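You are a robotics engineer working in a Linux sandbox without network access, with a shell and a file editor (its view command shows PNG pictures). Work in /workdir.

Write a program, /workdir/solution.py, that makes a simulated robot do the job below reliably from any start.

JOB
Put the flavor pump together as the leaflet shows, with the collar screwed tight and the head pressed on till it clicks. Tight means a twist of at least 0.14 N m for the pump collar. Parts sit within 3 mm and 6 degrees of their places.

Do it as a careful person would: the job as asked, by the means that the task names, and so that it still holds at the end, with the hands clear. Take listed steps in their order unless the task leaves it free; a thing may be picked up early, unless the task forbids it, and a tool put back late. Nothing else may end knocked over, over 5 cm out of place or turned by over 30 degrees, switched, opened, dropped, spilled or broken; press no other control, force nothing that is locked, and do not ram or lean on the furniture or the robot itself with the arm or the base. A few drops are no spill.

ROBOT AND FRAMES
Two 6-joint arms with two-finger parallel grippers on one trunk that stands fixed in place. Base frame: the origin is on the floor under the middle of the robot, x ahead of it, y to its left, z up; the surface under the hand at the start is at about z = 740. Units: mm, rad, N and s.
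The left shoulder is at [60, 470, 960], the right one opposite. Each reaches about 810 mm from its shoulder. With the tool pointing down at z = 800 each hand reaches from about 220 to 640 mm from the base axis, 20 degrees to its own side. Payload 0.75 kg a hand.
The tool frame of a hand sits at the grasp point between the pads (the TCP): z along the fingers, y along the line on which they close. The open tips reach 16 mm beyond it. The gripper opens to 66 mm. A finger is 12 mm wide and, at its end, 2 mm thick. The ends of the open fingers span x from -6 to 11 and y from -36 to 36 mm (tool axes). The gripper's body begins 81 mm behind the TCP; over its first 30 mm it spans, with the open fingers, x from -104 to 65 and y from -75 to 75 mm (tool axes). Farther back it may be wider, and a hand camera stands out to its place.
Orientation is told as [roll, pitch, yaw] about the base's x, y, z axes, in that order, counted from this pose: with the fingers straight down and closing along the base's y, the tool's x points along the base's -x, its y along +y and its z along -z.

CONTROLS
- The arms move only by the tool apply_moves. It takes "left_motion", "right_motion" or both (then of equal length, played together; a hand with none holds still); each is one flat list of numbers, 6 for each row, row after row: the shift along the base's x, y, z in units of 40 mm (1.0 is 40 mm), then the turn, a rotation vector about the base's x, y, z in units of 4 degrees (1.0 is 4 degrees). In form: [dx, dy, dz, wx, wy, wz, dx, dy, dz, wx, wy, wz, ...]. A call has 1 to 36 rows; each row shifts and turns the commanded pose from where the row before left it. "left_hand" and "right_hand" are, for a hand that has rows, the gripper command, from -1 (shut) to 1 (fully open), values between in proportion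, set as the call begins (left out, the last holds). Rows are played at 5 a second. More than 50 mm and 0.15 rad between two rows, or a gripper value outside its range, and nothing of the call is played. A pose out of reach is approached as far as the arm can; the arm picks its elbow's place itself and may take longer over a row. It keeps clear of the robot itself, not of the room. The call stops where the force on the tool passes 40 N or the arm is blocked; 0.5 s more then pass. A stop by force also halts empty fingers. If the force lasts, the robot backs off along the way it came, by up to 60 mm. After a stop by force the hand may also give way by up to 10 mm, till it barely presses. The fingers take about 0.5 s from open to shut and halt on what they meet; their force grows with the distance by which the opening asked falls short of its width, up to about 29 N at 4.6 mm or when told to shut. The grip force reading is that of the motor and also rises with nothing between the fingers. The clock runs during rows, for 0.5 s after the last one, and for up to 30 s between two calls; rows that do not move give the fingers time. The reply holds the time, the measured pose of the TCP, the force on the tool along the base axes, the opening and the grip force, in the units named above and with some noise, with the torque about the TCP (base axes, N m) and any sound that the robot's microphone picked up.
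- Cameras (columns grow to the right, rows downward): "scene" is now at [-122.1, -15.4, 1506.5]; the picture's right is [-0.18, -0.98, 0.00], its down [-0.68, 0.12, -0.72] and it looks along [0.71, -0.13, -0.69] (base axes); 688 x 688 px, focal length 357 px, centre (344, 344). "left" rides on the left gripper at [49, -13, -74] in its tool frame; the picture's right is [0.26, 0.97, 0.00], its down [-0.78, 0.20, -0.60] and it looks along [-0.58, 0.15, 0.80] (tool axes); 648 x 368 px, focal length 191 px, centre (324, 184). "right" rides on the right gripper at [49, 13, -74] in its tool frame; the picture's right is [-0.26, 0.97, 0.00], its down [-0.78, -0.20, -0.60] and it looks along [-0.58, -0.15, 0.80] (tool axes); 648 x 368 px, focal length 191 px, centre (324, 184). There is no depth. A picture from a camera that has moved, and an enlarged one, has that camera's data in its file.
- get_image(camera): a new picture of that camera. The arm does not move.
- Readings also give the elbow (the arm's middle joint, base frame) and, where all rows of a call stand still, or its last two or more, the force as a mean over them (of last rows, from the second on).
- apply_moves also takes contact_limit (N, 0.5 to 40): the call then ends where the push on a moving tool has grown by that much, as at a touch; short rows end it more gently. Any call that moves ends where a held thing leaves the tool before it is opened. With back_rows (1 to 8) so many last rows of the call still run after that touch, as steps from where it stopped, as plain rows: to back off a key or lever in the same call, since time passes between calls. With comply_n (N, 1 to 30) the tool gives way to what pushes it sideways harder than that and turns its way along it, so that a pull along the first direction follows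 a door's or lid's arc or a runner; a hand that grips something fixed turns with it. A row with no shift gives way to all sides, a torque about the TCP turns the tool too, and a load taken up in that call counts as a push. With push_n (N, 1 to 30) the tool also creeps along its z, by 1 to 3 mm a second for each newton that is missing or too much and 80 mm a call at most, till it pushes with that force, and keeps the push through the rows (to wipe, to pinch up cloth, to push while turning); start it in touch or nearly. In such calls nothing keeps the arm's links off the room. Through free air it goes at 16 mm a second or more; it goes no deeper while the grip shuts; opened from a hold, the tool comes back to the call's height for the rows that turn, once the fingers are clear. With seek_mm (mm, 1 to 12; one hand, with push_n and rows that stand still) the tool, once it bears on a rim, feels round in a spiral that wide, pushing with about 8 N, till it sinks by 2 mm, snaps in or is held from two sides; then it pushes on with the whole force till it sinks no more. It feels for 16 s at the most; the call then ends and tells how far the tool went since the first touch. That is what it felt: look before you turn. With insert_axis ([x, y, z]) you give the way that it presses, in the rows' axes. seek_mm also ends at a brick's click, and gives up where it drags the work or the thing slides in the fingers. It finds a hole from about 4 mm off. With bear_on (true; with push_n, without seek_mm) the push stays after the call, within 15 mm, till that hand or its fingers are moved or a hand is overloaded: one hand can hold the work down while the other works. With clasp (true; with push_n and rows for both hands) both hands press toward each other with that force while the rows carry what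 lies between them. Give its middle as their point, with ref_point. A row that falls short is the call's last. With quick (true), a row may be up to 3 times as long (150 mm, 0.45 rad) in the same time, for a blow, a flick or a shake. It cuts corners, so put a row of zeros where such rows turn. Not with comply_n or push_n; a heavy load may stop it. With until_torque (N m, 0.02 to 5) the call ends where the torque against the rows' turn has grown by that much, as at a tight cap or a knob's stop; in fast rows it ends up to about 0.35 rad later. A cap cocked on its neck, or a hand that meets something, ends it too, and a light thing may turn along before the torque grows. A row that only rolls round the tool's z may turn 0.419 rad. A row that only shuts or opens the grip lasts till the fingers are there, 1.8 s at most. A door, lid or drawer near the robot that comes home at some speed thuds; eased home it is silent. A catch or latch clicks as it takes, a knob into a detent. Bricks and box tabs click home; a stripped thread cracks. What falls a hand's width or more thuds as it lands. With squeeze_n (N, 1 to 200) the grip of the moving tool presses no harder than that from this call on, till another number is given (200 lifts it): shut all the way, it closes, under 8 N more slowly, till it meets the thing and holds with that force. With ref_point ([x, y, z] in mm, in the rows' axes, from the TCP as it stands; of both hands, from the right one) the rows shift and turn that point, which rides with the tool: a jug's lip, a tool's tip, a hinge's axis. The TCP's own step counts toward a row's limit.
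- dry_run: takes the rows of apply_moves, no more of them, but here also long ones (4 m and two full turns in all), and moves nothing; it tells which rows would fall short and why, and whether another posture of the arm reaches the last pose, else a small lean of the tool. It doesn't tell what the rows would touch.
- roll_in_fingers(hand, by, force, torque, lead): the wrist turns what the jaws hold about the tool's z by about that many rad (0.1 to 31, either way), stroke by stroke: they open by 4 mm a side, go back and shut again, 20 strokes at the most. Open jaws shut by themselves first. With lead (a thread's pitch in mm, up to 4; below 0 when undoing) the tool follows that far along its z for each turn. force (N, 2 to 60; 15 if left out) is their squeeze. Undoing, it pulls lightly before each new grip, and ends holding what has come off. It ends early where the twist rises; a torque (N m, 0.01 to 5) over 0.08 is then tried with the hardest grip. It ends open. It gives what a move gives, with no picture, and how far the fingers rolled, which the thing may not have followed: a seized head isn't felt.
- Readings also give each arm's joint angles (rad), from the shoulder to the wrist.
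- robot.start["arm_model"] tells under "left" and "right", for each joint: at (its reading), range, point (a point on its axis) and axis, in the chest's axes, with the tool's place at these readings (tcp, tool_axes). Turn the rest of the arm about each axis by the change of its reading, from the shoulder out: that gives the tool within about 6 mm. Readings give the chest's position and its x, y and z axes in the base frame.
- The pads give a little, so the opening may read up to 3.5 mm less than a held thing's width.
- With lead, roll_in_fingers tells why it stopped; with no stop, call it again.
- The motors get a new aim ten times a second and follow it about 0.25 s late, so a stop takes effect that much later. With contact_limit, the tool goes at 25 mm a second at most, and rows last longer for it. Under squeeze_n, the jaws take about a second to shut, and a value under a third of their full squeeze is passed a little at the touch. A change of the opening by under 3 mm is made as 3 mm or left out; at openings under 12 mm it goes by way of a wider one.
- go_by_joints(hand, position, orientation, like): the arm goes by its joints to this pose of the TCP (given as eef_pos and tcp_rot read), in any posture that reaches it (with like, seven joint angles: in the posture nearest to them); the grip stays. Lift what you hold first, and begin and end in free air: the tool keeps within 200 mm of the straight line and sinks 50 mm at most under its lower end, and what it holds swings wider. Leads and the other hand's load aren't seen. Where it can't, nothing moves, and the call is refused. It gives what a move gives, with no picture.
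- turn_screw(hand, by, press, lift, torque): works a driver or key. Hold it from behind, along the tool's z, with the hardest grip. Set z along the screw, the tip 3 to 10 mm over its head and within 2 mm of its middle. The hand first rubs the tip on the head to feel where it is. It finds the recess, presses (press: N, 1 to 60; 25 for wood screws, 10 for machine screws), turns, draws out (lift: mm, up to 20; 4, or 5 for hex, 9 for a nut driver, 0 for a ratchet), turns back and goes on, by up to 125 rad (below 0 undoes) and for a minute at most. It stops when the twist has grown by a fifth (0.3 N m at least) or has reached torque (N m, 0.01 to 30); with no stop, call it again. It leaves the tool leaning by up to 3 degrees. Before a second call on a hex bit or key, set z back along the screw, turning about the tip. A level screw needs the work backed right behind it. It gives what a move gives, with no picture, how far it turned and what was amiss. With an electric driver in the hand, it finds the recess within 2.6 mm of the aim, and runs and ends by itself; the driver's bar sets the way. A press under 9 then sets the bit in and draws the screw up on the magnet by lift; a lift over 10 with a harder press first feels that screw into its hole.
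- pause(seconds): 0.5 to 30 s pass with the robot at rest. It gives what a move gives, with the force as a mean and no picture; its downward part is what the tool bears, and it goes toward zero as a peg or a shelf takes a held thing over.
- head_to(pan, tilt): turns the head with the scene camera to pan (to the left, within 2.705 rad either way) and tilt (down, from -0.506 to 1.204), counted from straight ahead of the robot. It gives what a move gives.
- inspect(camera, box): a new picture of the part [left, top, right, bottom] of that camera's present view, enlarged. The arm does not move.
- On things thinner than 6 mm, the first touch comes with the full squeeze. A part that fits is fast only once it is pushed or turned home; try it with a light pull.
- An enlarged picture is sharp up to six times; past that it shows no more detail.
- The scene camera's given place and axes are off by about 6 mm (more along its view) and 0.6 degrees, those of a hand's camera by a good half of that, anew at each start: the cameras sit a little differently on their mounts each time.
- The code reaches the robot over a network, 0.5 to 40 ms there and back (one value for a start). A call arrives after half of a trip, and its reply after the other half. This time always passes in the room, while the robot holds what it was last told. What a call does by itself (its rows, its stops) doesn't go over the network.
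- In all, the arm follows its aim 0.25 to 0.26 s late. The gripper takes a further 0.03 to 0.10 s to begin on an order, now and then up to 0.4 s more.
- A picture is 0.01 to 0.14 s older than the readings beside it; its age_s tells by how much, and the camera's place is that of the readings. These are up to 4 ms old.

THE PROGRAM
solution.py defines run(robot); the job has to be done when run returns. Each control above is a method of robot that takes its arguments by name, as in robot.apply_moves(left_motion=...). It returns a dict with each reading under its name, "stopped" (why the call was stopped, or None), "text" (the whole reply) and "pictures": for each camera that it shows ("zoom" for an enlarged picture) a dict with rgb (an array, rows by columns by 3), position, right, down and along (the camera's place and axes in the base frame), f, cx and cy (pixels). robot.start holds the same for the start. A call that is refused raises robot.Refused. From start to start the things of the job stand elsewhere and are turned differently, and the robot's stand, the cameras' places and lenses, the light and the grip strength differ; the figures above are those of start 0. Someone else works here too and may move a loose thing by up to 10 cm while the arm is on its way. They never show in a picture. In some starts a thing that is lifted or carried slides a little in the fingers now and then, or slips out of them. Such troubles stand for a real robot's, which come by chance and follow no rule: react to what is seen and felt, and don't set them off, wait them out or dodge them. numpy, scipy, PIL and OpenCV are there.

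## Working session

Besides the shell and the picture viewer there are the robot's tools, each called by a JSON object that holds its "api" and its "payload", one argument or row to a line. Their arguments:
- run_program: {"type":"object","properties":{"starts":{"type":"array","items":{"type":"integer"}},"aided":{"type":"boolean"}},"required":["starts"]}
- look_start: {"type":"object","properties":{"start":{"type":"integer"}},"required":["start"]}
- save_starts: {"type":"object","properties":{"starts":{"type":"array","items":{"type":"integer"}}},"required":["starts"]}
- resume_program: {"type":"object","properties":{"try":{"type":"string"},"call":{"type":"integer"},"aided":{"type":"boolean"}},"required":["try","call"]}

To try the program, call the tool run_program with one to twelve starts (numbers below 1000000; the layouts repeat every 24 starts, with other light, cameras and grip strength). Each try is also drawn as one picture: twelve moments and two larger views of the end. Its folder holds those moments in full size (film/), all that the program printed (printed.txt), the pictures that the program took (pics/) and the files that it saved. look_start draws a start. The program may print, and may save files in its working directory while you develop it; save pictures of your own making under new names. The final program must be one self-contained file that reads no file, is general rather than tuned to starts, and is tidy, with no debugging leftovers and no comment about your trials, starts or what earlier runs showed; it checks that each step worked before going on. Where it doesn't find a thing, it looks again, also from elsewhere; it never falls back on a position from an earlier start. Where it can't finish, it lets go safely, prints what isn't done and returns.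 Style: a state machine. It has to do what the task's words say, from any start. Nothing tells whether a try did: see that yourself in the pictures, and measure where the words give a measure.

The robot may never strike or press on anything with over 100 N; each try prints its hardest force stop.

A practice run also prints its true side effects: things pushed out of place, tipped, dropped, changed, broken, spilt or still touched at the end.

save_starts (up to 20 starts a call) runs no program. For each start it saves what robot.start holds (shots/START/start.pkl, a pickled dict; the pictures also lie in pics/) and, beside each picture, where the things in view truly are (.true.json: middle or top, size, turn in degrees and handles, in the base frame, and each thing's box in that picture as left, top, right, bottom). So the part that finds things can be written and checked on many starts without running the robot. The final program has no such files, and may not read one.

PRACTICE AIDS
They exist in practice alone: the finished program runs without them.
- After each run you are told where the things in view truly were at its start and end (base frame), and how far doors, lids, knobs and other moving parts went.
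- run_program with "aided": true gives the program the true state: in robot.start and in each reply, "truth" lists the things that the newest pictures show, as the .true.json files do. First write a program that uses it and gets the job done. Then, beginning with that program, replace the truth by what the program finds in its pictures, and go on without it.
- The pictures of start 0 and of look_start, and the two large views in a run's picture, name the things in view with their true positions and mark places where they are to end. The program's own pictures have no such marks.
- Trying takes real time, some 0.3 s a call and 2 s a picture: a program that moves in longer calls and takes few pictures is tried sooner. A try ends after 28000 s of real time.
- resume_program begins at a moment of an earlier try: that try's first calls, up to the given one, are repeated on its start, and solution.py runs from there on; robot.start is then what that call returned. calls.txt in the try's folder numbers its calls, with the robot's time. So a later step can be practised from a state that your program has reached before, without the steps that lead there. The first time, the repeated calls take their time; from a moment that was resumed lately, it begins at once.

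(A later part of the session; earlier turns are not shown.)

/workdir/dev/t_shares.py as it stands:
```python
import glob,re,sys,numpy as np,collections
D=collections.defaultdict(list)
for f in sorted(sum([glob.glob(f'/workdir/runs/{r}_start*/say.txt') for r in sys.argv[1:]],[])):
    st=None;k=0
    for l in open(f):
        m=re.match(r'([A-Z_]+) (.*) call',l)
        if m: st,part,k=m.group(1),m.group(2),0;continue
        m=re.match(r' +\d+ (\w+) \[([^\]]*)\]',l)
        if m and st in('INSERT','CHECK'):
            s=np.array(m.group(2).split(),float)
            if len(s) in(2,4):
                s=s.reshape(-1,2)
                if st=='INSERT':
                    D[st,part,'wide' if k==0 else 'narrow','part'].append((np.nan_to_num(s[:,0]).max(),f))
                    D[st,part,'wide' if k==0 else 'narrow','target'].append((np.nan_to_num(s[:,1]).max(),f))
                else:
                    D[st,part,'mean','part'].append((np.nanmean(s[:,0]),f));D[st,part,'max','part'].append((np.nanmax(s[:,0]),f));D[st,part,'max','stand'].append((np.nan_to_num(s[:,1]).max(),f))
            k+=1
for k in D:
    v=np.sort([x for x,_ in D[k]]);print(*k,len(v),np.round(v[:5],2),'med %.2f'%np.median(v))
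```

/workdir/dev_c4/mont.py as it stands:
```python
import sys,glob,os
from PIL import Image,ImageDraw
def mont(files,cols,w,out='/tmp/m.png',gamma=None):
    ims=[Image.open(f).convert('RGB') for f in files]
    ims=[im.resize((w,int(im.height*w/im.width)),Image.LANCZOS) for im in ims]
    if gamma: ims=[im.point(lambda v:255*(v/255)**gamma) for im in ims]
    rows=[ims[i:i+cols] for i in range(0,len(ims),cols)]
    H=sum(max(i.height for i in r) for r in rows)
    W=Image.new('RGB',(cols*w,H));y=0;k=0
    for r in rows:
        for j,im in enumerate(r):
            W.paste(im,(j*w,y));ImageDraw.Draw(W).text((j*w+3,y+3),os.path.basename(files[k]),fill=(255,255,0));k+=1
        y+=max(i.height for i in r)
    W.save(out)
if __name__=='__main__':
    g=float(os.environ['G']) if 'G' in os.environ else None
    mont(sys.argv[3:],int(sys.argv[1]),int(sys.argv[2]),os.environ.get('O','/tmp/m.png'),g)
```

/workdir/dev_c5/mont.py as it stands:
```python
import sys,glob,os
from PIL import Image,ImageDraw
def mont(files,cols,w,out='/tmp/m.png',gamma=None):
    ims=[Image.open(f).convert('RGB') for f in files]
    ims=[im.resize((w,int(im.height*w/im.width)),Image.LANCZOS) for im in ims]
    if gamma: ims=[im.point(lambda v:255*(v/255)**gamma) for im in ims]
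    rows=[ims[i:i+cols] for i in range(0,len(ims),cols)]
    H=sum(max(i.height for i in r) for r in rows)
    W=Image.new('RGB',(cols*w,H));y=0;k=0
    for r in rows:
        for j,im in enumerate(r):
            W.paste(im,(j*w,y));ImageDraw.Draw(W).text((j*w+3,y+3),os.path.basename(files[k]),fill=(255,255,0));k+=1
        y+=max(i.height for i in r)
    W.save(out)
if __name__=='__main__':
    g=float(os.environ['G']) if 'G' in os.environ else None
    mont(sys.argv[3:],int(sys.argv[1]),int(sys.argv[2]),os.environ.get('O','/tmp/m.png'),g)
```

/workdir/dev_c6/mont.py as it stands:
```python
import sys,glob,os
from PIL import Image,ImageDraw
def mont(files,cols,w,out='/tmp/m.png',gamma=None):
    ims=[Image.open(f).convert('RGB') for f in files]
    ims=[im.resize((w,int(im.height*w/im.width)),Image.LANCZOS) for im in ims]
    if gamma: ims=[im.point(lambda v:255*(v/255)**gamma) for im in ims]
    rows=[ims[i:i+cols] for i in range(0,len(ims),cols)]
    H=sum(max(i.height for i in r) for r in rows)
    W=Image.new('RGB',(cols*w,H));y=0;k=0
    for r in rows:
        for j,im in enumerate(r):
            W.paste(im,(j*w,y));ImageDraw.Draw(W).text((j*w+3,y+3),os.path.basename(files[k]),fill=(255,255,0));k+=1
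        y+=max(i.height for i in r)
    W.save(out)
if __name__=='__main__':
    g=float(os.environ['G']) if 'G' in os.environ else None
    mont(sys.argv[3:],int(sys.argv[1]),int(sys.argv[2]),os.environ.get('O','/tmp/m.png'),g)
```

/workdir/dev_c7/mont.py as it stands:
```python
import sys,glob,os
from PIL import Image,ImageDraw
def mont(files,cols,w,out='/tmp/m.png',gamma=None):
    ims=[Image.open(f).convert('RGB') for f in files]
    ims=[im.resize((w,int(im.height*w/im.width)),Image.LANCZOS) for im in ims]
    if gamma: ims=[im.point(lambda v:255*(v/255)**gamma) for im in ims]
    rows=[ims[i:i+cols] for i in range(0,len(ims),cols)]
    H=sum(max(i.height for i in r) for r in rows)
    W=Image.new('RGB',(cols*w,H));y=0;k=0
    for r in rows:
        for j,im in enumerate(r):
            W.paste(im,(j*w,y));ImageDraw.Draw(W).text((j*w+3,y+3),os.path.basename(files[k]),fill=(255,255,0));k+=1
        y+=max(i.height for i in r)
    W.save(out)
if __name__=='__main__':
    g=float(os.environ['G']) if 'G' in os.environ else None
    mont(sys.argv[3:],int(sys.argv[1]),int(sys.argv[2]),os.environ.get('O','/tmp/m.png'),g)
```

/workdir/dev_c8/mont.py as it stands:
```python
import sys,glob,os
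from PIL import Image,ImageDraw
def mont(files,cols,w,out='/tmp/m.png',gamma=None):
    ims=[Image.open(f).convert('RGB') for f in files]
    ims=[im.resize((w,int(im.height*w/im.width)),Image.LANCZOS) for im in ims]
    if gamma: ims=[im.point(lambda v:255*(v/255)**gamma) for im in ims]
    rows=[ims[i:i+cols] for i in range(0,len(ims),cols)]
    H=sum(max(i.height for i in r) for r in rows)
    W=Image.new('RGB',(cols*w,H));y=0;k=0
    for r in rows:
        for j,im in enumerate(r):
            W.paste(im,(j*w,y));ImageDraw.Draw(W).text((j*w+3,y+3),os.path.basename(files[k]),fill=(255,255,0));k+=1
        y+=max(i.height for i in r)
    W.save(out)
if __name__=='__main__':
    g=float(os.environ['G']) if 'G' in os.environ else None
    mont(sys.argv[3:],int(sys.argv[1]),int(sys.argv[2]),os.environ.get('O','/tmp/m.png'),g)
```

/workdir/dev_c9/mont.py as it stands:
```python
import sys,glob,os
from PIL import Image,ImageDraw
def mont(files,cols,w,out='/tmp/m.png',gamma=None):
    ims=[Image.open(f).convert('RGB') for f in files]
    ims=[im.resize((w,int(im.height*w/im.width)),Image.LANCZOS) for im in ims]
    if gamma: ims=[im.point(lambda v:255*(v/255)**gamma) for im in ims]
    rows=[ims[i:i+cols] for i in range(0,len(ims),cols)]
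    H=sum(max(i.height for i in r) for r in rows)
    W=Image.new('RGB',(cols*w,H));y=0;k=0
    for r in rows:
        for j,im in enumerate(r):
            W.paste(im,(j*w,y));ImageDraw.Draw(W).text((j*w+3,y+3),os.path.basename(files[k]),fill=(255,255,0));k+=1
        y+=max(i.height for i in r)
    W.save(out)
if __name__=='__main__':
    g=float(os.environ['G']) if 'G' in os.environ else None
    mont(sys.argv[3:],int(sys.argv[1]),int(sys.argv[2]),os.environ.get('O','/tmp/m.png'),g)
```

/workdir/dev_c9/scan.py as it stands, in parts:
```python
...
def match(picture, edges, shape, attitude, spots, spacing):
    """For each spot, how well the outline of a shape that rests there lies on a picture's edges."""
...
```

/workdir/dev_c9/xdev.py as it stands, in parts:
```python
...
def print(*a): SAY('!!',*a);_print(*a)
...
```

```bash
cd /workdir; cp cand_044.py solution.py; cd dev; python3 t_shares.py 045 2>/dev/null; grep -n -B8 -A14 '^!! Setback' ../runs/045_start273/say.txt; grep -n -B26 -A22 '^!! Setback' ../runs/045_start297/say.txt
```

```text
INSERT jar wide part 11 [0.51 0.52 0.54 0.54 0.54] med 0.58
INSERT jar wide target 11 [0.51 0.52 0.55 0.6  0.61] med 0.62
INSERT jar narrow part 11 [0.51 0.52 0.53 0.55 0.57] med 0.57
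INSERT jar narrow target 11 [0.49 0.5  0.53 0.57 0.58] med 0.62
CHECK jar mean part 10 [0.36 0.36 0.37 0.4  0.4 ] med 0.41
CHECK jar max part 10 [0.36 0.37 0.37 0.4  0.43] med 0.43
CHECK jar max stand 10 [0.71 0.72 0.72 0.72 0.72] med 0.72
INSERT barrel wide part 10 [0.56 0.57 0.6  0.61 0.61] med 0.61
INSERT barrel wide target 10 [0.41 0.44 0.46 0.49 0.49] med 0.49
INSERT barrel narrow part 10 [0.5  0.5  0.51 0.53 0.54] med 0.55
INSERT barrel narrow target 10 [0.39 0.44 0.45 0.46 0.46] med 0.47
CHECK barrel mean part 10 [0.44 0.46 0.48 0.49 0.5 ] med 0.49
CHECK barrel max part 10 [0.45 0.5  0.5  0.5  0.52] med 0.54
CHECK barrel max stand 10 [0.72 0.72 0.74 0.74 0.75] med 0.76
INSERT ball wide part 10 [0.49 0.54 0.55 0.57 0.58] med 0.58
INSERT ball wide target 10 [0.6  0.61 0.61 0.63 0.65] med 0.68
INSERT ball narrow part 10 [0.38 0.47 0.47 0.55 0.72] med 0.72
INSERT ball narrow target 10 [0.62 0.62 0.62 0.63 0.66] med 0.67
INSERT spring wide part 10 [0.42 0.45 0.45 0.46 0.48] med 0.48
INSERT spring wide target 10 [0.58 0.62 0.63 0.65 0.66] med 0.69
INSERT spring narrow part 10 [0.33 0.39 0.4  0.41 0.45] med 0.46
INSERT spring narrow target 10 [0.55 0.56 0.59 0.6  0.64] med 0.65
INSERT plunger wide part 10 [0.62 0.65 0.66 0.67 0.68] med 0.68
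INSERT plunger wide target 10 [0.61 0.62 0.63 0.65 0.65] med 0.65
INSERT plunger narrow part 11 [0.61 0.65 0.65 0.66 0.67] med 0.68
INSERT plunger narrow target 11 [0.56 0.6  0.62 0.65 0.66] med 0.67
CHECK plunger mean part 10 [0.5  0.5  0.54 0.56 0.57] med 0.58
CHECK plunger max part 10 [0.55 0.58 0.58 0.6  0.62] med 0.64
CHECK plunger max stand 10 [0.71 0.71 0.73 0.73 0.74] med 0.74
INSERT collar wide part 10 [0.78 0.78 0.79 0.82 0.83] med 0.83
INSERT collar wide target 10 [0.62 0.64 0.65 0.69 0.71] med 0.72
INSERT collar narrow part 11 [0.73 0.75 0.76 0.77 0.78] med 0.78
INSERT collar narrow target 11 [0.64 0.64 0.7  0.71 0.71] med 0.71
CHECK collar mean part 20 [0.74 0.74 0.74 0.74 0.74] med 0.78
CHECK collar max part 20 [0.74 0.75 0.76 0.76 0.78] med 0.79
CHECK collar max stand 20 [0.7  0.71 0.72 0.72 0.72] med 0.74
INSERT dose ring wide part 10 [0.74 0.76 0.79 0.79 0.83] med 0.84
INSERT dose ring wide target 10 [0.6  0.66 0.69 0.7  0.74] med 0.75
INSERT dose ring narrow part 10 [0.74 0.75 0.76 0.8  0.81] med 0.82
INSERT dose ring narrow target 10 [0.63 0.68 0.7  0.7  0.78] med 0.79
CHECK dose ring mean part 10 [0.57 0.6  0.61 0.62 0.62] med 0.63
CHECK dose ring max part 10 [0.58 0.63 0.65 0.66 0.66] med 0.66
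CHECK dose ring max stand 10 [0.69 0.73 0.73 0.73 0.74] med 0.74
INSERT cup wide part 10 [0.68 0.69 0.69 0.71 0.74] med 0.74
INSERT cup wide target 10 [0.58 0.58 0.59 0.59 0.6 ] med 0.60
INSERT cup narrow part 10 [0.7  0.7  0.71 0.72 0.73] med 0.73
INSERT cup narrow target 10 [0.62 0.62 0.64 0.65 0.66] med 0.67
CHECK cup mean part 10 [0.64 0.64 0.68 0.68 0.68] med 0.69
CHECK cup max part 10 [0.66 0.68 0.69 0.7  0.72] med 0.72
CHECK cup max stand 10 [0.54 0.57 0.58 0.58 0.6 ] med 0.61
INSERT head wide part 11 [0.67 0.73 0.76 0.79 0.79] med 0.79
INSERT head wide target 11 [0.56 0.58 0.58 0.6  0.71] med 0.72
INSERT head narrow part 17 [0.67 0.69 0.69 0.72 0.72] med 0.74
INSERT head narrow target 17 [0.54 0.6  0.61 0.62 0.64] med 0.69
CHECK head mean part 10 [0.67 0.7  0.7  0.7  0.71] med 0.71
CHECK head max part 10 [0.71 0.71 0.71 0.72 0.73] med 0.74
CHECK head max stand 10 [0.65 0.68 0.68 0.68 0.69] med 0.69
4-PICK jar call 31 t 70 cpu 9 MB 248
5-  plan jar right 5.75 50.0 100 
6-    0 jar [0.49] [-2.8 -0.9  0.9  0.3  0.2 -0.6]
7-    1 jar [0.49 0.41] [-0.5  0.1  0.4  0.4 -0.   0.3]
8-  gripped [-0.09 -0.43 -0.83] 34.3
9-INSERT jar call 62 t 116 cpu 10 MB 248
10-    3 jar [0.37 0.44 0.54 0.51] [-0.3 -0.3  0.1  0.  -0.1 -0.3] [-2.2 -1.1  0.5 -0.  -0.2  0. ]
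11-    5 jar [0.38 0.49 0.59 0.49] [ 0.3 -0.2 -0.1  0.3 -0.1  0.4] [-0.2  0.4 -0.7  0.1 -0.1 -0.1]
12:!! Setback: the stand isn't where it should be
13-RECOVER jar call 73 t 136 cpu 14 MB 248
14-SURVEY jar call 76 t 140 cpu 14 MB 248
15-INSERT jar call 81 t 152 cpu 15 MB 248
16-    7 jar [0.39 0.45 0.54 0.52] [-0.8 -0.3  0.1  0.1 -0.4  0.5] [-0.1 -0.4 -0.1 -0.1  0.  -0. ]
17-    9 jar [0.38 0.5  0.64 0.49] [-0.1 -0.2  0.   0.4  0.1 -0.9] [ 0.7  0.2 -0.2  0.3 -0.  -0.2]
18-  sunk 19.89 [-3.61 -1.49] 4.96 34.3
19-CHECK jar call 126 t 208 cpu 19 MB 248
20-    11 jar [0.36 0.72 0.35 0.63] [ 2.   0.8  0.7 -0.5 -0.2  1.4] [ 1.1  0.4  0.1 -0.2 -0.1  0.5]
21-  seated [ 1.03 -0.04  0.54] [-0.34 -0.09  0.9 ]
22-   truth jar [611.0, -54.0, 800.0] [748.0, 853.0] -81.0 0 @ 133
23-SURVEY barrel call 133 t 220 cpu 19 MB 248
24-PICK barrel call 138 t 232 cpu 20 MB 252
25-  plan barrel right 6.5 55.0 106.5 
26-    12 block [0.75] [ 1.7  0.1 -0.4  0.  -0.1  0.4]
139-    76 cup [0.71 0.66 0.65 0.57] [-0.1  0.   0.6  0.1  0.3 -0. ] [ 0.5 -0.4  0.5  0.   0.   0.2]
140-  sunk 13.89 [-2.93 -1.5 ] 5.48 42.1
141-CHECK cup call 931 t 1453 cpu 58 MB 275
142-    78 cup [0.69 0.62 0.66 0.56] [-1.   0.9  0.3 -0.4  0.3  0. ] [-1.7  0.9 -0.7 -0.2 -0.   0.4]
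143-  seated [ 0.01 -0.16  0.71] [-0.2   0.36  0.  ]
144-   truth cup [535.0, -65.0, 786.0] [760.0, 812.0] -68.0 0 @ 935
145-SURVEY head call 935 t 1458 cpu 59 MB 275
146-PICK head call 940 t 1471 cpu 60 MB 277
147-  plan head right 10.71 55.0 24 
148-    79 head [0.7] [ 2.3  0.6 -0.6 -0.1  0.1  0.4]
149-    80 head [0.7  0.65] [-0.  -0.4  0.4 -0.   0.2  0.1]
150-  gripped [ 0.1  -0.29 -1.55] 30.9
151-INSERT head call 963 t 1503 cpu 60 MB 277
152-    82 head [0.66 0.15 0.67 0.58] [-1.9 -0.3  1.  -1.   0.2 -2.4] [ 3.1  0.  -2.1 -0.1 -0.   0. ]
153-    84 head [0.57 0.31 0.67 0.6 ] [-0.5  0.2  0.1 -0.7  0.2  0. ] [ 0.5  0.  -0.4 -0.1 -0.5 -0. ]
154-  sunk -1.55 [-0.28 -1.22] 7.8 30.8
155-    86 head [0.58 0.47 0.69 0.62] [-0.2  0.1  0.1 -0.2  0.   0. ] [-0.7 -0.7 -0.  -0.  -0.1 -0. ]
156-  sunk -1.71 [-0.72 -2.01] 7.67 30.8
157-    88 head [0.59 0.53 0.72 0.61] [-0.1  0.1  0.1 -0.3  0.2 -0.1] [ 0.5  0.4  0.   0.1 -0.5 -0. ]
158-  sunk -1.51 [-1.67 -0.15] 6.39 30.7
159-    90 head [0.6  0.7  0.69 0.62] [-0.1 -0.   0.1 -0.2 -0.4 -0. ] [-2.1 -0.6 -0.5  0.1  0.2 -0. ]
160-  sunk 1.39 [ 0.43 -0.66] 4.2 30.7
161-    92 head [0.65 0.48 0.79 0.67] [-0.1  0.4  0.1 -0.7  0.1 -0.2] [-1.4 -0.4  0.  -0.   0.4 -0. ]
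162-  sunk 1.94 [-0.41 -1.84] 4.25 30.7
163-    94 head [0.61 0.49 0.79 0.54] [-0.2  0.1  0.1 -0.3  0.  -0. ] [-0.4 -0.7 -0.8 -0.4 -0.2 -0. ]
164-  sunk 0.62 [-0.23  0.45] 4.23 30.7
165:!! Setback: the head doesn't go in
166-RECOVER head call 1056 t 1605 cpu 65 MB 277
167-SURVEY head call 1059 t 1608 cpu 65 MB 277
168-INSERT head call 1064 t 1621 cpu 66 MB 287
169-    96 head [0.57 0.37 0.76 0.56] [ 0.9 -0.1 -0.1 -0.2  0.2 -0.3] [-0.2  1.2  2.5  0.1  0.1  0. ]
170-    98 head [0.64 0.49 0.74 0.69] [-1.1  0.1  0.3 -0.2 -0.2 -0.1] [ 0.3 -1.1  0.1  0.1  0.3  0. ]
171-  sunk 3.71 [-0.85  0.54] 4.78 30.5
172-PRESS head call 1097 t 1663 cpu 69 MB 287
173-   heard: snap call 1112
174-  pressed True [-0.82 -0.02 14.16] 17.68
175-CHECK head call 1115 t 1683 cpu 69 MB 287
176-    100 head [0.72 0.68 0.68 0.66] [-0.2 -0.5 -1.9  0.8  0.4 -1.1] [ 0.1  0.5 -0.7  0.   0.  -0.2]
177-  seated [ 0.13 -0.8  -0.72] [ 0.8   0.35 -0.91]
178-   truth head [577.0, -58.0, 922.0] [908.0, 937.0] -83.0 1 @ 1122
179-FINISH  call 1122 t 1691 cpu 69 MB 287
180-!! The pump is put together.
```

```bash
cd /workdir/dev; cat > t_sunk.py <<'E'
import glob,re,sys,numpy as np,collections
D=collections.defaultdict(list);P=collections.defaultdict(list)
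for f in sorted(sum([glob.glob(f'/workdir/runs/{r}_start*/say.txt') for r in sys.argv[1:]],[])):
    st=None
    for l in open(f):
        m=re.match(r'([A-Z_]+) (.*) call',l)
        if m:
            st,part=m.group(1),m.group(2)
            if st=='INSERT': D[part].append([])
            continue
        m=re.match(r' +sunk (\S+)',l)
        if m: D[part][-1].append(round(float(m.group(1)),1))
        m=re.match(r' +\d+ (\w+) \[([^\]]*)\]',l)
        if m and st in('PICK','SCREW'): P[st,m.group(1),len(m.group(2).split())].append(float(m.group(2).split()[-1]))
for k,v in D.items():
    one=np.sort([x[0] for x in v if len(x)==1]);print(k,len(v),'first-time',len(one),one[:4],np.median(one),one[-1],[x for x in v if len(x)>1])
for k,v in P.items(): print(*k,len(v),np.sort(v)[:9],np.median(v))
E
python3 t_sunk.py 028 032 036 040 045 2>/dev/null; grep -n likeness *.py | grep -v '^t_\|^x'
```

```text
jar 58 first-time 49 [17.6 18.3 18.7 18.8] 19.5 24.2 [[0.3, 1.1, -1.0, 19.4]]
barrel 51 first-time 47 [55.7 56.6 56.8 57. ] 58.2 59.2 [[3.6, 58.4]]
ball 52 first-time 47 [0.3 0.3 0.5 0.5] 1.3 3.6 []
spring 57 first-time 48 [10.3 11.1 12.1 12.1] 14.4 18.1 []
plunger 52 first-time 46 [18.9 19.  19.1 19.2] 19.5 20.1 [[1.6, 1.3, 21.4], [1.2, 19.4]]
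collar 59 first-time 44 [40.7 41.3 43.9 45. ] 45.849999999999994 46.7 [[23.1, 23.1, 23.1, 23.1, 23.0, 23.2], [18.7, 19.7, 23.3, 23.3, 23.8, 23.3], [24.0, 25.2, 25.5, 29.5, 30.6, 33.4], [23.7, 23.5, 24.2, 23.7, 23.5, 23.2], [34.1, 46.9]]
dose ring 53 first-time 45 [47.4 47.5 47.5 47.7] 49.2 50.2 []
cup 51 first-time 44 [8.4 8.8 8.8 8.9] 12.3 14.9 []
head 55 first-time 42 [2.  2.4 2.6 2.6] 4.1 10.0 [[-0.3, 4.4], [-1.6, -1.7, -1.5, 1.4, 1.9, 0.6]]
PICK jar 1 73 [0.11 0.15 0.2  0.24 0.38 0.41 0.42 0.42 0.42] 0.49
PICK jar 2 69 [0.31 0.32 0.32 0.33 0.33 0.34 0.34 0.35 0.35] 0.44
PICK block 1 194 [0.67 0.68 0.68 0.71 0.73 0.75 0.75 0.75 0.75] 0.86
PICK barrel 1 54 [0.57 0.59 0.59 0.61 0.61 0.61 0.62 0.63 0.63] 0.69
PICK barrel 2 54 [0.54 0.56 0.56 0.56 0.57 0.58 0.58 0.59 0.59] 0.64
PICK ball 1 56 [0.06 0.1  0.13 0.54 0.58 0.59 0.63 0.66 0.66] 0.725
PICK ball 2 53 [0.6  0.61 0.69 0.71 0.71 0.71 0.71 0.71 0.72] nan
PICK spring 1 58 [0.22 0.27 0.29 0.31 0.32 0.32 0.35 0.44 0.46] 0.51
PICK spring 2 58 [0.22 0.25 0.25 0.28 0.3  0.32 0.33 0.33 0.34] 0.46
PICK plunger 1 59 [0.62 0.65 0.66 0.67 0.67 0.69 0.7  0.7  0.72] 0.79
PICK plunger 2 59 [0.64 0.66 0.66 0.68 0.7  0.7  0.7  0.7  0.7 ] 0.77
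PICK collar 1 86 [0.14 0.57 0.59 0.65 0.66 0.68 0.69 0.7  0.7 ] 0.79
PICK collar 2 85 [0.53 0.57 0.62 0.66 0.67 0.68 0.68 0.7  0.7 ] 0.77
SCREW collar 1 248 [0.66 0.66 0.67 0.67 0.67 0.67 0.68 0.68 0.68] 0.74
SCREW collar 2 45 [0.64 0.7  0.71 0.71 0.71 0.71 0.72 0.72 0.73] 0.75
PICK ring 1 57 [0.11 0.73 0.76 0.78 0.79 0.79 0.8  0.81 0.81] 0.85
PICK ring 2 56 [0.09 0.76 0.79 0.79 0.79 0.8  0.8  0.81 0.82] 0.85
PICK cup 1 58 [0.09 0.56 0.56 0.57 0.57 0.58 0.59 0.59 0.6 ] 0.64
PICK cup 2 57 [0.1  0.59 0.64 0.64 0.64 0.64 0.65 0.65 0.66] 0.7
PICK head 1 64 [0.13 0.13 0.17 0.66 0.68 0.7  0.7  0.72 0.73] 0.78
PICK head 2 61 [0.65 0.67 0.69 0.69 0.7  0.7  0.71 0.71 0.72] 0.77
cell.py:23:                         likeness=0.47)
cell.py:24:        self.barrel = Thing("barrel", BARREL, WHITE, [Grip(106.5, 25, 11), Grip(55, 25, 9, use=fallen)], likeness=0.35)
cell.py:25:        self.ball = Thing("ball", BALL, STEEL, [Grip(6, 12, 14.5, low=True, steepest=30)], likeness=0.3)
cell.py:28:                            likeness=0.2, reversible=True)
cell.py:201:        least = min(part.likeness + (0.035 if part.pose is None else 0.085), 0.5)
cell.py:319:        if not shares[-1] > thing.likeness:
cell.py:344:        return shares[0] > barrel.likeness and steel > 0.3
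cell.py:362:                if share > self.stand.likeness:
job.py:166:        if shares[0] > part.likeness:
job.py:190:            if thing is not cell.ball and not np.nan_to_num(shares).max() > thing.likeness:
job.py:253:        if not np.nan_to_num(found[stand][1]).max() > stand.likeness:
job.py:257:        return stand.pose @ inv(found[stand][0]) @ place if np.nanmean(shares) > part.likeness else None
scan.py:107:            best = max(best, (np.sqrt(score * share) / (0.8 * thing.likeness), place), key=itemgetter(0))
world.py:44:    symmetry: the turn after which it is the same again, 0 if it is round. likeness: the least share of its
world.py:49:    def __init__(self, name, shape, tint, grips=(), symmetry=0.0, likeness=0.5, reversible=False):
world.py:51:        self.symmetry, self.likeness, self.reversible = symmetry, likeness, reversible
```

```bash
cd /workdir/dev; cat scan.py; sed -n 95,235p arm.py
```

```text
SPOT_STEP = 3.0


def spots_in(xs, ys):
    x, y = np.meshgrid(np.arange(*xs, SPOT_STEP), np.arange(*ys, SPOT_STEP))
    return np.dstack([x, y, np.full(x.shape, TABLE)])


def best_spot(spots, scores):
    return scores.max(), spots.reshape(-1, 3)[scores.argmax()]


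def gather(picture, spots, images, points):
    """For each spot on the table, the mean of what the images hold where the points lie from that spot."""
    view = inv(picture.pose)
    lens = np.array([[picture.f, 0, picture.centre[0]], [0, picture.f, picture.centre[1]], [0, 0, 1]])
    return np.mean([cv2.warpPerspective(image, lens @ np.column_stack([view[:3, :2] * SPOT_STEP, seen]),
                                        spots.shape[1::-1], flags=cv2.WARP_INVERSE_MAP)
                    for image, seen in zip(images, apply(view, points + spots[0, 0]))], axis=0, dtype=np.float32)


def match(picture, edges, shape, attitude, spots, spacing):
    """For each spot, how well the outline of a shape that rests there lies on a picture's edges."""
    points, _, normals = picture.contour(shape, inv(picture.pose) @ shifted(attitude, spots.mean((0, 1))), spacing)
    if len(points) < 8:
        return np.zeros(spots.shape[:2])
    every = len(points) // 70 + 1
    images = [edges[k] for k in directions(normals[::every])]
    return gather(picture, spots, images, apply(attitude, points[::every])) / 255


class Ray:
    """The line that rises from a point along a way."""

    def __init__(self, point, way=UP):
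        self.point, self.slope = point, way / way[2]

    def at(self, height):
        """Its point at a height over the table."""
        return self.point + self.slope * (TABLE + height - self.point[2])


class Overview:
    """A picture of the table, made ready to be searched for things. xs, ys: the part that it is to cover."""

    def __init__(self, picture, xs, ys, piece=1000):
        self.picture, self.view, self.spots = picture, inv(picture.pose), spots_in(xs, ys)
        self.pieces = [((x, min(x + piece, xs[1])), (y, min(y + piece, ys[1])))
                       for x in np.arange(*xs, piece) for y in np.arange(*ys, piece)]
        self.open = 1 - picture.blocked
        self.edges = [m * self.open for m in picture.edge_maps(2.0)]
        tones, shown = (gather(picture, self.spots, [image], np.zeros((1, 3))) for image in (picture.tone, self.open))
        self.table = np.median(tones[shown > 0], axis=0) if shown.any() else 0

    def colour(self, thing):
        mean, spread = np.float32(thing.tint)
        return self.open / (1 + (((self.picture.tone - self.table - mean) / spread) ** 2).sum(2) / 3)

    def search(self, thing, attitudes, obstacles=(), pieces=None):
        """For each piece, the free spot and the attitude that suit the thing's outline and colour best."""
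        colours = [self.colour(thing) ** 2] * len(thing.shape.inside)
        for piece in pieces or self.pieces:
            spots, best = spots_in(*piece), (0.0, None)
            free = np.ones(spots.shape[:2])
            for shape, place in obstacles:
                free *= shape.distance(apply(inv(place), spots + UP * 8)) > 3
            for attitude in attitudes:
                scores = free * match(self.picture, self.edges, thing.shape, attitude, spots, 6)
                scores *= np.sqrt(gather(self.picture, spots, colours, apply(attitude, thing.shape.inside)))
                score, spot = best_spot(spots, scores)
                if score > best[0]:
                    best = score, shifted(attitude, spot)
            yield best

    def settle(self, thing, place):
        """The pose, slid and turned on the table till the outline fits best, and how well it fits."""
        def moved(x):
            return pose(place[:3, 3] + [x[0], x[1], 0], about(2, x[2]) @ place[:3, :3])

        x, _, shares = fit(lambda x: [(self.picture, thing.shape, self.view @ moved(x))], [4, 4, 0.08],
                           widths=(3, 2, 1.3, 1.0))
        return moved(x), np.nan_to_num(shares[0])

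    def patches(self, thing, earlier, known):
        """Patches of a lost thing's colour and size, beside the known things and new since any earlier tones."""
        picture, likely = self.picture, self.colour(thing)
        if earlier is not None:
            change = cv2.GaussianBlur(picture.tone - earlier, (0, 0), 1.0) * np.float32([1, 2.5, 2.5])
            likely *= np.clip(np.linalg.norm(change, axis=2) / 0.08 - 0.7, 0, 1)
        for other in known:
            cv2.fillConvexPoly(likely, picture.hull(apply(self.view, other.skin())), 0)
        scores = gather(picture, self.spots, [likely], UP[None] * 20)
        scores = cv2.GaussianBlur(scores, (0, 0), 0.45 * thing.shape.radius / SPOT_STEP)
        for _ in range(4):
            score, spot = best_spot(self.spots, scores)
            yield score, Ray(spot + UP * 20, picture.pose[:3, 3] - spot - UP * 20)
            scores *= np.linalg.norm(self.spots - spot, axis=2) > thing.shape.radius + 15


def pick_out(overviews, thing, attitudes, obstacles=(), pieces=None):
    """The best match of a thing in some overviews: its rating, which is over 1 for a true one, and its pose."""
    found = [(*best, view) for view in overviews for best in view.search(thing, attitudes, obstacles, pieces)]
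    best = (0.0, None)
    for score, place, view in sorted(found, key=itemgetter(0), reverse=True)[:3]:
        if score > 0.1:
            place, share = view.settle(thing, place)
            best = max(best, (np.sqrt(score * share) / (0.8 * thing.likeness), place), key=itemgetter(0))
    return best


def confirm(overviews, thing, place, reach=9):
    """The like, for a thing that is thought to be at about this pose."""
    x, y = place[:2, 3]
    piece = ((x - reach, x + reach + 1), (y - reach, y + reach + 1))
    return pick_out(overviews, thing, [shifted(place, [-x, -y, -TABLE])], pieces=[piece])


def suspects(overviews, earlier, thing, known):
    """The rays on which a lost thing may be, the likeliest first."""
    found = [patch for view, tones in zip_longest(overviews, earlier) for patch in view.patches(thing, tones, known)]
    rays = []
    for score, ray in sorted(found, key=itemgetter(0), reverse=True):
        if score > 0.11 and all(np.linalg.norm(ray.point - other.point) > 30 for other in rays):
            rays.append(ray)
    return rays[:4]


def sift(pictures, thing, ray, levels):
    """The poses near a ray, in any attitude and on any of the levels, whose outlines suit several pictures best."""
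    maps, radius = [], thing.shape.radius
    for picture in pictures:
        slack = 0.6 * max(radius / 16, 1.5) * picture.f / np.linalg.norm(picture.pose[:3, 3] - ray.point)
        disc = cv2.getStructuringElement(cv2.MORPH_ELLIPSE, (2 * int(slack) + 1,) * 2)
        maps.append([np.where(picture.blocked, np.uint8(64), cv2.GaussianBlur(cv2.dilate(m, disc), (0, 0), slack))
                     for m in picture.edge_maps(2.0)])
    found = []
    for rest, level in product(thing.tumbles(), levels):
        attitude = shifted(rest, UP * level)
        middle = ray.at(apply(attitude, thing.shape.middle)[2])
        spots = spots_in(*(middle[:2, None] + np.array([-1, 1]) * (25 + radius / 2)))
        scores = sum(match(picture, edges, thing.shape, attitude, spots, 14) for picture, edges in zip(pictures, maps))
        score, spot = best_spot(spots, scores)
        found.append((score, shifted(attitude, spot)))
    return [place for _, place in sorted(found, key=itemgetter(0), reverse=True)[:16]]
        slope = jacobian(tool[:3, 3], points, lines)[:, 1]
        return slope @ np.append(self.reading("wrist_force"), 1000 * np.array(self.reading("torque"))) / slope[2]

    def play(self, aims, **options):
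        """Sends joint aims as rows; False where the robot stopped short."""
        steps = [self.aim]
        for aim in aims:
            way = between(self.kin.forward(steps[-1]), self.kin.forward(aim))
            count = int(max(np.linalg.norm(way[:3]) / 42, np.linalg.norm(way[3:]) / 0.13)) + 1
            steps += list(np.linspace(steps[-1], aim, count + 1)[1:])
        for first in range(0, len(steps) - 1, 36):
            batch = steps[first:first + 37]
            poses = [self.kin.forward(q) for q in batch]
            rows = np.array([between(a, b) for a, b in zip(poses, poses[1:])]) / np.repeat([40, np.radians(4)], 3)
            reply = self.link("apply_moves", **{f"{self.side}_motion": rows.ravel().tolist()}, **options)
            if reply["stopped"] or "out of reach" in reply["text"]:
                SAY("  stop", self.side, reply["stopped"], "reach" if "out of reach" in reply["text"] else "", self.tool()[:3, 3], self.gap())
                self.anchor()
                return False
            self.aim = batch[-1]
        return True

    def follow(self, path, speed=1.0, **options):
        """Runs through joint postures in even rows, leading each joint by its sag and its friction."""
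        aims, last = [self.aim], self.joints()
        for q in path:
            self.way = np.clip(self.way + (q - last) / 0.003, -1, 1)
            aims += [self.lead(last + 0.1 * (q - last), self.way), self.lead(q, self.way)]
            last = q
        aims = np.array(aims)
        places = np.array([self.kin.forward(q)[:3, 3] for q in aims])
        turns = np.abs(np.diff(aims, axis=0))
        lengths = np.maximum.reduce([np.linalg.norm(np.diff(places, axis=0), axis=1) / 25,
                                     turns.max(1) / 0.07, turns.sum(1) / 0.14, np.full(len(turns), 1e-6)])
        marks = np.append(0, np.cumsum(lengths)) / speed
        times = np.linspace(0, marks[-1], int(marks[-1]) + 2)[1:]
        rows = np.column_stack([np.interp(times, marks, column) for column in aims.T])
        return self.play([*rows, rows[-1]], **options)

    def line(self, start, goal):
        """Postures along a straight line, or None where it leaves the reach."""
        way = between(start, goal)
        count = int(max(np.linalg.norm(way[:3]) / 10, np.linalg.norm(way[3:]) / 0.05)) + 1
        path = [self.solve(pose(start[:3, 3] + t * way[:3], turn(t * way[3:]) @ start[:3, :3]))
                for t in np.linspace(0, 1, count + 1)[1:]]
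        return None if any(q is None for q in path) else path

    def slide(self, goal, **options):
        path = self.line(self.tool(), goal)
        if path is None or not self.follow(path, 0.4, **options):
            raise Setback(f"the {self.side} arm was stopped")

    def park(self):
        """Eases the shoulder to the middle of its friction, where it doesn't creep."""
        if self.way[1]:
            self.way[1] = 0
            aim = self.aim.copy()
            aim[1] = self.lead(self.joints(), self.way)[1]
            self.play([aim, aim])

    def miss(self, goal, point):
        return between(self.tool() @ pose(point), goal @ pose(point))

    def joint_step(self, move, point, resting=()):
        """The turns that give a point of the tool a small move, without the resting joints."""
        q = self.joints()
        slopes = jacobian(apply(self.tool(q), point), *self.kin.chain(q + self.offsets)[1:]) / SLACK[:, None]
        slopes[:, list(resting)] = 0
        return np.linalg.solve(slopes.T @ slopes + np.eye(6) / 0.03 ** 2, slopes.T @ (move / SLACK))

    def jog(self, move, point, resting=()):
        step = self.joint_step(move, point, resting)
        way = np.where(np.abs(step) > 2e-4, np.sign(step), self.way * (np.arange(6) != 1))
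        aim = self.aim + step + (way - self.way) * FRICTION
        if way[1] != self.way[1]:
            aim[1] = self.lead(self.joints() + step, way * 0.85)[1]
        self.way = way
        return self.play([aim, aim])

    def settle(self, goal, point=(0, 0, 0), level=0.5, height=1.2, rounds=14):
        """Brings a point of the tool to where it is in the pose goal, in free air."""
        for _ in range(rounds):
            miss, before = self.miss(goal, point), self.joints()
            off, turned = np.hypot(*miss[:2]), np.abs(miss[3:]).max()
            TRACE.append([0, *miss[:3], self.push(), self.way[1], 1e3 * (self.aim - before)[1], 1e3 * self.sag[1], 1e3 * self.sag[-1], self.lever(before)])
            if self.push() > 7:
                raise Setback(f"the {self.side} hand has met something")
            if off < level and abs(miss[2]) < height and turned < 0.015:
                break
            resting = [0] * int(off < 1.5 and turned < 0.02) + [1] * int(abs(miss[2]) < height)
            gain = 0.55 if off < 1.5 else 0.85
            if not self.jog(miss * [gain, gain, 0.85, 0.4, 0.4, 0.4], point, resting):
                raise Setback(f"the {self.side} arm was stopped")
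            self.learn(before)

    def sink(self, goal, point=(0, 0, 0), steer=0.0, force=4.2):
        """Lowers a point of the tool to where it is in goal, or till it presses with force.

        It is steered closely for the first steer mm and loosely after that. Returns the height that is left.
        """
        top = -self.miss(goal, point)[2]
        for _ in range(int(max(top, 0) / 2) + 15):
            miss = self.miss(goal, point)
            TRACE.append([1, *miss[:3], self.push(), self.way[1], 1e3 * (self.aim - self.joints())[1], *self.reading("wrist_force")])
            if miss[2] > -0.7 or self.push() > force:
                break
            closely = top + miss[2] < steer
            gain = 0.5 if closely else 0.4 * max(1 - 1.5 / max(np.hypot(*miss[:2]), 0.1), 0)
            drop = min(2.0 if closely else 3.0, max(-miss[2], 1.5))
            if not self.jog(np.array([*miss[:2] * gain, -drop, 0, 0, 0]), point):
                raise Setback(f"the {self.side} arm was stopped")
        return -self.miss(goal, point)[2]

    def bear_down(self, goal, point, force):
        """Presses straight down towards goal, with up to force; True once something has clicked."""
        for _ in range(45):
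            miss = self.miss(goal, point)
            TRACE.append([2, *miss[:3], self.push(), *np.degrees(miss[3:]), self.gap()])
            if miss[2] > 0 or self.push() > force:
                break
            aim = self.aim + self.joint_step(np.array([*miss[:2] * 0.6, -3.0, *miss[3:] * 0.4]), point)
            went_on = self.play([aim, aim])
            if any(sound in self.link.readings["text"] for sound in ("snap", "click")):
                return True
            if not went_on:
                break
        return False

    def relax(self):
        """Takes the load off all joints."""
        self.way = np.zeros(6)
        aim = self.lead(self.joints(), self.way)
        self.play([*np.linspace(self.aim, aim, 6)[1:], aim])

    def gap(self):
        return self.reading("finger_gap")

    def grip(self, gap, **options):
        self.park()
        self.play([self.aim] * 5, **{f"{self.side}_hand": float(np.clip(gap / 33 - 1, -1, 1))}, **options)
        return self.gap()
```

```bash
cd /workdir/runs; grep -l "collar doesn't go in" */say.txt; for f in $(grep -l "collar doesn't go in" 0{32,36,40,45}*/say.txt); do echo == $f; grep -B22 -A14 -m1 "collar doesn't go in" $f | cut -c1-150; done; grep -h -A1 "Setback" 044_*/printed.txt | sort | uniq -c
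```

```text
036_start169/say.txt
== 036_start169/say.txt
   truth collar [232.0, -206.0, 763.0] [731.0, 794.0] -117.0 90 @ 584
  made out 52 collar [ 231.96 -204.84  764.68] [ 232.76 -205.64  764.96] [(327, 90, -27, 0), (303, 90, 152, 0)]
   truth collar [232.0, -206.0, 763.0] [731.0, 794.0] -117.0 90 @ 591
PICK collar call 591 t 878 cpu 84 MB 285
  plan collar right 4.73 40.04 22 
    53 collar [0.57] [ 1.   0.8 -0.8  0.1  0.1  0. ]
    54 collar [0.57 0.57] [ 0.   0.1 -0.2  0.1  0.2 -0. ]
  gripped [-1.76 -1.08 -1.62] 43.1
INSERT collar call 615 t 919 cpu 85 MB 285
    56 collar [0.73 0.73 0.91 0.58] [0.6 0.1 0.9 0.  0.5 0. ] [ 1.3 -1.   1.2 -0.1  0.1 -0. ]
    58 collar [0.9  0.78 0.81 0.62] [ 0.2 -0.1 -0.3 -0.  -0.  -0. ] [-0.5  0.1  0.  -0.2  0.2  0. ]
  sunk 23.1 [ 0.26 -0.08] 4.4 42.6
    60 collar [0.88 0.79 0.81 0.65] [ 0.1 -0.  -0.   0.1 -0.1  0. ] [ 1.  -0.5  0.   0.  -0.   0. ]
  sunk 23.05 [-0.33 -0.66] 4.56 42.6
    62 collar [0.84 0.78 0.82 0.64] [ 0.1  0.  -0.   0.   0.   0. ] [-0.3 -0.3 -0.   0.1 -0.2 -0. ]
  sunk 23.09 [-0.62 -0.55] 5.66 42.6
    64 collar [0.85 0.78 0.8  0.67] [-0.2 -0.   0.1  0.2  0.1  0. ] [ 0.1  0.7 -0.  -0.2  0.2  0. ]
  sunk 23.05 [ 0.4  -0.13] 4.2 42.6
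    66 collar [0.88 0.79 0.82 0.63] [ 0.1 -0.  -0.  -0.1 -0.2 -0. ] [-0.2 -0.7 -0.  -0.  -0.6 -0. ]
  sunk 22.99 [-0.93 -1.32] 4.45 42.6
    68 collar [0.89 0.78 0.81 0.62] [ 0.1 -0.  -0.1 -0.   0.3  0. ] [-0.1 -0.2 -0.   0.2  0.3  0. ]
  sunk 23.21 [0.15 1.11] 5.43 42.6
!! Setback: the collar doesn't go in
RECOVER collar call 759 t 1083 cpu 89 MB 285
SURVEY collar call 762 t 1086 cpu 89 MB 285
INSERT collar call 767 t 1099 cpu 90 MB 285
    70 collar [0.69 0.75 0.92 0.57] [-0.2  0.1  0.3 -0.  -0.1  0. ] [ 2.3 -1.2 -0.2  0.4  0.2 -0. ]
    72 collar [0.88 0.74 0.8  0.66] [ 0.1 -0.1 -0.2  0.  -0.1  0. ] [-0.4  0.   0.3  0.1  0.2  0. ]
  sunk 18.72 [-1.27 -1.32] 5.09 42.6
    74 collar [0.6  0.62 0.79 0.61] [-1.  -0.1 -0.7 -0.  -3.6  0. ] [-1.1  1.2  0.1 -0.4 -0.1 -0. ]
  sunk 19.74 [-0.87  0.39] 5.66 42.6
    76 collar [0.83 0.71 0.77 0.6 ] [-0.4  0.1 -3.4  0.1  0.3 -0. ] [ 1.2  0.2  0.4 -0.1 -0.1 -0. ]
  sunk 23.31 [-2.14 -0.39] 6.13 42.6
    78 collar [0.82 0.7  0.81 0.62] [ 0.1 -0.1 -0.1  0.2  0.  -0. ] [-0.8 -0.2 -0.1 -0.1 -0.1 -0. ]
  sunk 23.33 [ 1.16 -1.17] 5.02 42.6
    80 collar [0.83 0.72 0.79 0.65] [ 0.1 -0.  -0.   0.   0.   0. ] [-0.6 -1.3  0.2  0.  -0.5 -0. ]
  sunk 23.8 [-0.92 -1.25] 5.48 42.6
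      3 --
      2 Setback: no grip reaches the plunger
      2 Setback: no hand can get at the plunger
      1 Setback: the cup isn't where it was
      2 Setback: the jar isn't where it was
      1 Setback: the plunger isn't in its place
      1 Setback: the right arm was stopped
      3 Setback: the stand isn't where it should be
      4 The pump is put together.
```

```bash
cd /workdir/runs; ls 044_start251; cat 044_start251/printed.txt; grep -n -i "stop\|reach\|refus\|block" 044_start251/calls.txt | head; sed -n 1,5p 044_start251/calls.txt | cut -c1-250; grep -n "go_by_joints" 044_start251/calls.txt | cut -c1-200; grep -h "  stop" 0{28,32,36,40,45}*/say.txt | head -40
```

```text
calls.txt
film
film.png
pics
printed.txt
solution.py
Setback: the right arm was stopped
The pump is put together.
1 0.8 s go_by_joints
2 1.5 s go_by_joints
3 6.8 s apply_moves
4 11.6 s apply_moves
5 11.6 s inspect
1:1 0.8 s go_by_joints
2:2 1.5 s go_by_joints
122:122 202.5 s go_by_joints
123:123 203.3 s go_by_joints
125:125 205.5 s go_by_joints
  stop left stopped in row 8 (left hand): the held thing left the tool; the commanded pose is now the measured one  [573.34  57.9  882.88] 0.0
  stop left stopped in row 12 (left hand): the held thing left the tool; the commanded pose is now the measured one  [550.67  -6.98 904.25] 0.0
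  stop right stopped in row 10 (right hand): the held thing left the tool; the commanded pose is now the measured one  [ 613.02 -241.87  899.88] 0.0
  stop right stopped in row 7 (right hand): the held thing left the tool; the commanded pose is now the measured one  [ 678.91 -157.55  806.21] 0.0
  stop right stopped in row 6 (right hand): the force on the tool changed by as much as was asked; the commanded pose now lies on the row's line, as far along as the tool got  [ 555.98 -130.69  843.3 ] 24.0
  stop left stopped in row 4 (left hand): the held thing left the tool; the commanded pose is now the measured one  [617.22 128.24 910.36] 0.0
  stop left stopped in row 30 (left hand): the held thing left the tool; the commanded pose is now the measured one  [526.51  71.46 884.14] 0.0
```

```bash
cd /workdir/runs; sed -n 100,135p 044_start251/calls.txt | tr '\n' ';'; ls 044_start251/pics | head -40 | tr '\n' ' '; grep -B14 -A12 "stop right stopped in row 6" 0{28,32,36,40,45}*/say.txt | cut -c1-170; sed -n 1,40p 045_start251/say.txt | cut -c1-120
```

```text
100 179.9 s apply_moves;101 180.8 s apply_moves;102 181.7 s apply_moves;103 182.6 s apply_moves;104 183.5 s apply_moves;105 184.4 s apply_moves;106 186.0 s apply_moves;107 186.9 s apply_moves;108 187.8 s apply_moves;109 188.7 s apply_moves;110 189.6 s apply_moves;111 190.6 s apply_moves;112 191.5 s apply_moves;113 192.4 s apply_moves;114 193.3 s apply_moves;115 194.2 s apply_moves;116 195.1 s apply_moves;117 196.1 s apply_moves;118 197.0 s apply_moves;119 197.9 s apply_moves;120 199.6 s apply_moves;121 201.8 s apply_moves;122 202.5 s go_by_joints;123 203.3 s go_by_joints;124 204.8 s apply_moves;125 205.5 s go_by_joints;126 207.2 s apply_moves;127 214.9 s apply_moves;128 216.1 s apply_moves;129 216.1 s inspect;130 216.2 s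 inspect;131 216.3 s inspect;132 223.1 s apply_moves;133 224.0 s apply_moves;134 224.9 s apply_moves;135 224.9 s inspect;000_left.json 000_left.png 000_right.json 000_right.png 000_scene.json 000_scene.png 006_zoom.json 006_zoom.png 007_zoom.json 007_zoom.png 008_zoom.json 008_zoom.png 011_left.json 011_left.png 013_left.json 013_left.png 016_left.json 016_left.png 019_left.json 019_left.png 024_right.json 024_right.png 026_right.json 026_right.png 029_right.json 029_right.png 032_right.json 032_right.png 034_zoom.json 034_zoom.png 036_zoom.json 036_zoom.png 037_zoom.json 037_zoom.png 038_zoom.json 038_zoom.png 039_zoom.json 039_zoom.png 040_zoom.json 040_zoom.png 040_start204/say.txt-   truth plunger [555.0, -122.0, 807.0] [770.0, 844.0] -51.0 0 @ 609
040_start204/say.txt-  made out 52 plunger [ 553.56 -124.68  807.25] [ 553.82 -125.79  808.03] [(124, 0, -97, 7)]
040_start204/say.txt-   truth plunger [555.0, -122.0, 807.0] [770.0, 844.0] -51.0 0 @ 619
040_start204/say.txt-PICK plunger call 619 t 1107 cpu 194 MB 284
040_start204/say.txt-  plan plunger right 10.65 30.4 52 
040_start204/say.txt-    53 plunger [0.67] [ 0.  -1.   0.8  0.2 -0.1 -0. ]
040_start204/say.txt-    54 plunger [0.67 0.7 ] [-0.1 -0.2  0.4  0.4 -0.1 -0. ]
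040_start204/say.txt-!! Setback: the right hand has met something
040_start204/say.txt-RECOVER plunger call 642 t 1142 cpu 196 MB 284
040_start204/say.txt-SURVEY plunger call 646 t 1147 cpu 196 MB 284
040_start204/say.txt-PICK plunger call 650 t 1154 cpu 197 MB 284
040_start204/say.txt-  plan plunger right 9.71 45.39 52 
040_start204/say.txt-    55 plunger [0.66] [ 0.4  0.5 -0.6  0.2  0.1  0. ]
040_start204/say.txt-    56 plunger [0.67 0.7 ] [-0.  -0.5  0.1  0.5  0.1  0. ]
040_start204/say.txt:  stop right stopped in row 6 (right hand): the force on the tool changed by as much as was asked; the commanded pose now lies on the row's line, as 
040_start204/say.txt-!! Setback: the right arm was stopped
040_start204/say.txt-RECOVER plunger call 661 t 1176 cpu 199 MB 284
040_start204/say.txt-SURVEY plunger call 665 t 1181 cpu 199 MB 284
040_start204/say.txt-  made out 57 plunger [ 554.07 -126.87  808.68] [ 554.12 -125.67  807.95] [(56, 0, -139, 49)]
040_start204/say.txt-   truth plunger [555.0, -122.0, 807.0] [770.0, 844.0] -51.0 0 @ 680
040_start204/say.txt-  made out 58 plunger [ 554.12 -125.67  807.95] [ 553.82 -125.9   807.83] [(129, 0, -91, 1)]
040_start204/say.txt-   truth plunger [555.0, -122.0, 807.0] [770.0, 844.0] -51.0 0 @ 690
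040_start204/say.txt-PICK plunger call 690 t 1247 cpu 217 MB 290
040_start204/say.txt-  plan plunger right 11.32 50.37 64 
040_start204/say.txt-    59 plunger [0.73] [ 0.2 -0.3 -0.1  0.   0.   0. ]
040_start204/say.txt-    60 plunger [0.72 0.79] [-0.3 -0.6  0.6  0.   0.1  0. ]
040_start204/say.txt-!! Setback: the fingers didn't get down round the plunger
CALIBRATE jar call 2 t 1 cpu 0 MB 131
  calibrated 8 [0.32 0.39 0.3  0.27 0.36 0.55 0.38 0.35] [9.38 6.72] 1.85
SURVEY jar call 28 t 69 cpu 5 MB 248
PICK jar call 31 t 69 cpu 9 MB 248
  plan jar left 7.3 50.0 100 [  0.   0.   1. 400.  60. 740.]
    0 jar [0.43] [-2.  -0.7  1.4 -0.3  0.1  2.8]
    1 jar [0.43 0.35] [ 0.  -0.   0.  -0.3  0.1  0.3]
  gripped [-0.76 -0.35 -1.26] 35.1
SET_DOWN jar call 63 t 117 cpu 15 MB 248
    2 jar [0.49] [ 0.4 -0.1  0.3  0.4 -0.3  0.3]
SURVEY jar call 82 t 144 cpu 16 MB 248
PICK jar call 87 t 153 cpu 17 MB 248
  plan jar right 5.1 50.0 100 
    3 jar [0.53] [ 2.   2.  -0.5  0.2 -0.2 -1.2]
    4 jar [0.51 0.45] [-0.2 -0.1  0.7  0.2 -0.3 -1. ]
  gripped [-0.3   0.02 -3.53] 35.4
INSERT jar call 119 t 195 cpu 18 MB 248
    6 jar [0.45 0.58 0.65 0.61] [-2.6  0.2  1.3  0.4 -0.2  1.3] [-0.5  0.2  0.1  0.1  0.2  0.3]
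    8 jar [0.49 0.62 0.67 0.62] [ 0.4 -0.2 -0.1  0.   0.1 -0.5] [-0.1  0.3 -0.6  0.1 -0.   0. ]
  sunk 19.75 [-1.82 -0.83] 4.24 35.4
CHECK jar call 154 t 242 cpu 22 MB 248
    10 jar [0.45 0.65 0.41 0.71] [ 1.3 -0.5  1.7 -0.1 -0.2  0.3] [ 1.5 -0.5  1.   0.1  0.  -0.1]
  seated [-0.03 -0.05  0.62] [-0.18 -0.26  0.41]
   truth jar [602.0, -31.0, 800.0] [748.0, 853.0] -66.0 0 @ 161
SURVEY barrel call 161 t 249 cpu 22 MB 248
PICK barrel call 166 t 261 cpu 23 MB 248
  plan barrel right 7.36 55.0 106.5 
    11 block [0.93] [ 0.5  1.2  0.5  0.  -0.1  0.2]
    12 barrel [0.74] [-0.  -0.5  1.3  0.2  0.1 -0. ]
    13 barrel [0.74 0.59] [-0.  -0.2 -0.3  0.2  0.1 -0. ]
  gripped [ 0.18 -0.15  0.55] 23.4
INSERT barrel call 193 t 296 cpu 24 MB 248
    15 barrel [0.54  nan 0.57 0.49] [ 0.5 -0.1 -0.1 -0.3 -0.6 -0. ] [ 1.7  1.2 -1.5 -0.2  0.1  0.9]
    17 barrel [0.54 0.31 0.52 0.46] [ 0.6 -0.1 -0.3  0.1  0.4 -0. ] [-2.  -0.5  0.7  0.3  0.6  0. ]
  sunk 57.76 [-2.89 -1.81] 7.96 23.4
CHECK barrel call 240 t 355 cpu 27 MB 248
    19 barrel [0.47 0.65 0.5  0.75] [-0.4 -1.8  0.8  0.3  0.   0. ] [-0.6 -0.1  0.4  0.1 -0.1  0. ]
  seated [ 0.14 -1.48  0.43] [0.1  0.11 0.  ]
   truth barrel [601.0, -32.0, 814.0] [759.0, 869.0] -114.0 0 @ 247
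SURVEY ball call 247 t 363 cpu 27 MB 248
```

```bash
cd /workdir/runs; ls 044_start251/pics/*.png | sed -n 18,34p | tr '\n' ' '; cd ../dev; python3 mont.py 3 420 $(ls ../runs/044_start251/pics/*.png | sed -n 21,32p)
```

```text
044_start251/pics/038_zoom.png 044_start251/pics/039_zoom.png 044_start251/pics/040_zoom.png 044_start251/pics/045_zoom.png 044_start251/pics/048_left.png 044_start251/pics/084_left.png 044_start251/pics/1000_zoom.png 044_start251/pics/1003_zoom.png 044_start251/pics/100_zoom.png 044_start251/pics/101_zoom.png 044_start251/pics/1023_zoom.png 044_start251/pics/1024_zoom.png 044_start251/pics/102_zoom.png 044_start251/pics/1036_zoom.png 044_start251/pics/1037_zoom.png 044_start251/pics/1070_zoom.png 044_start251/pics/1071_zoom.png 
```

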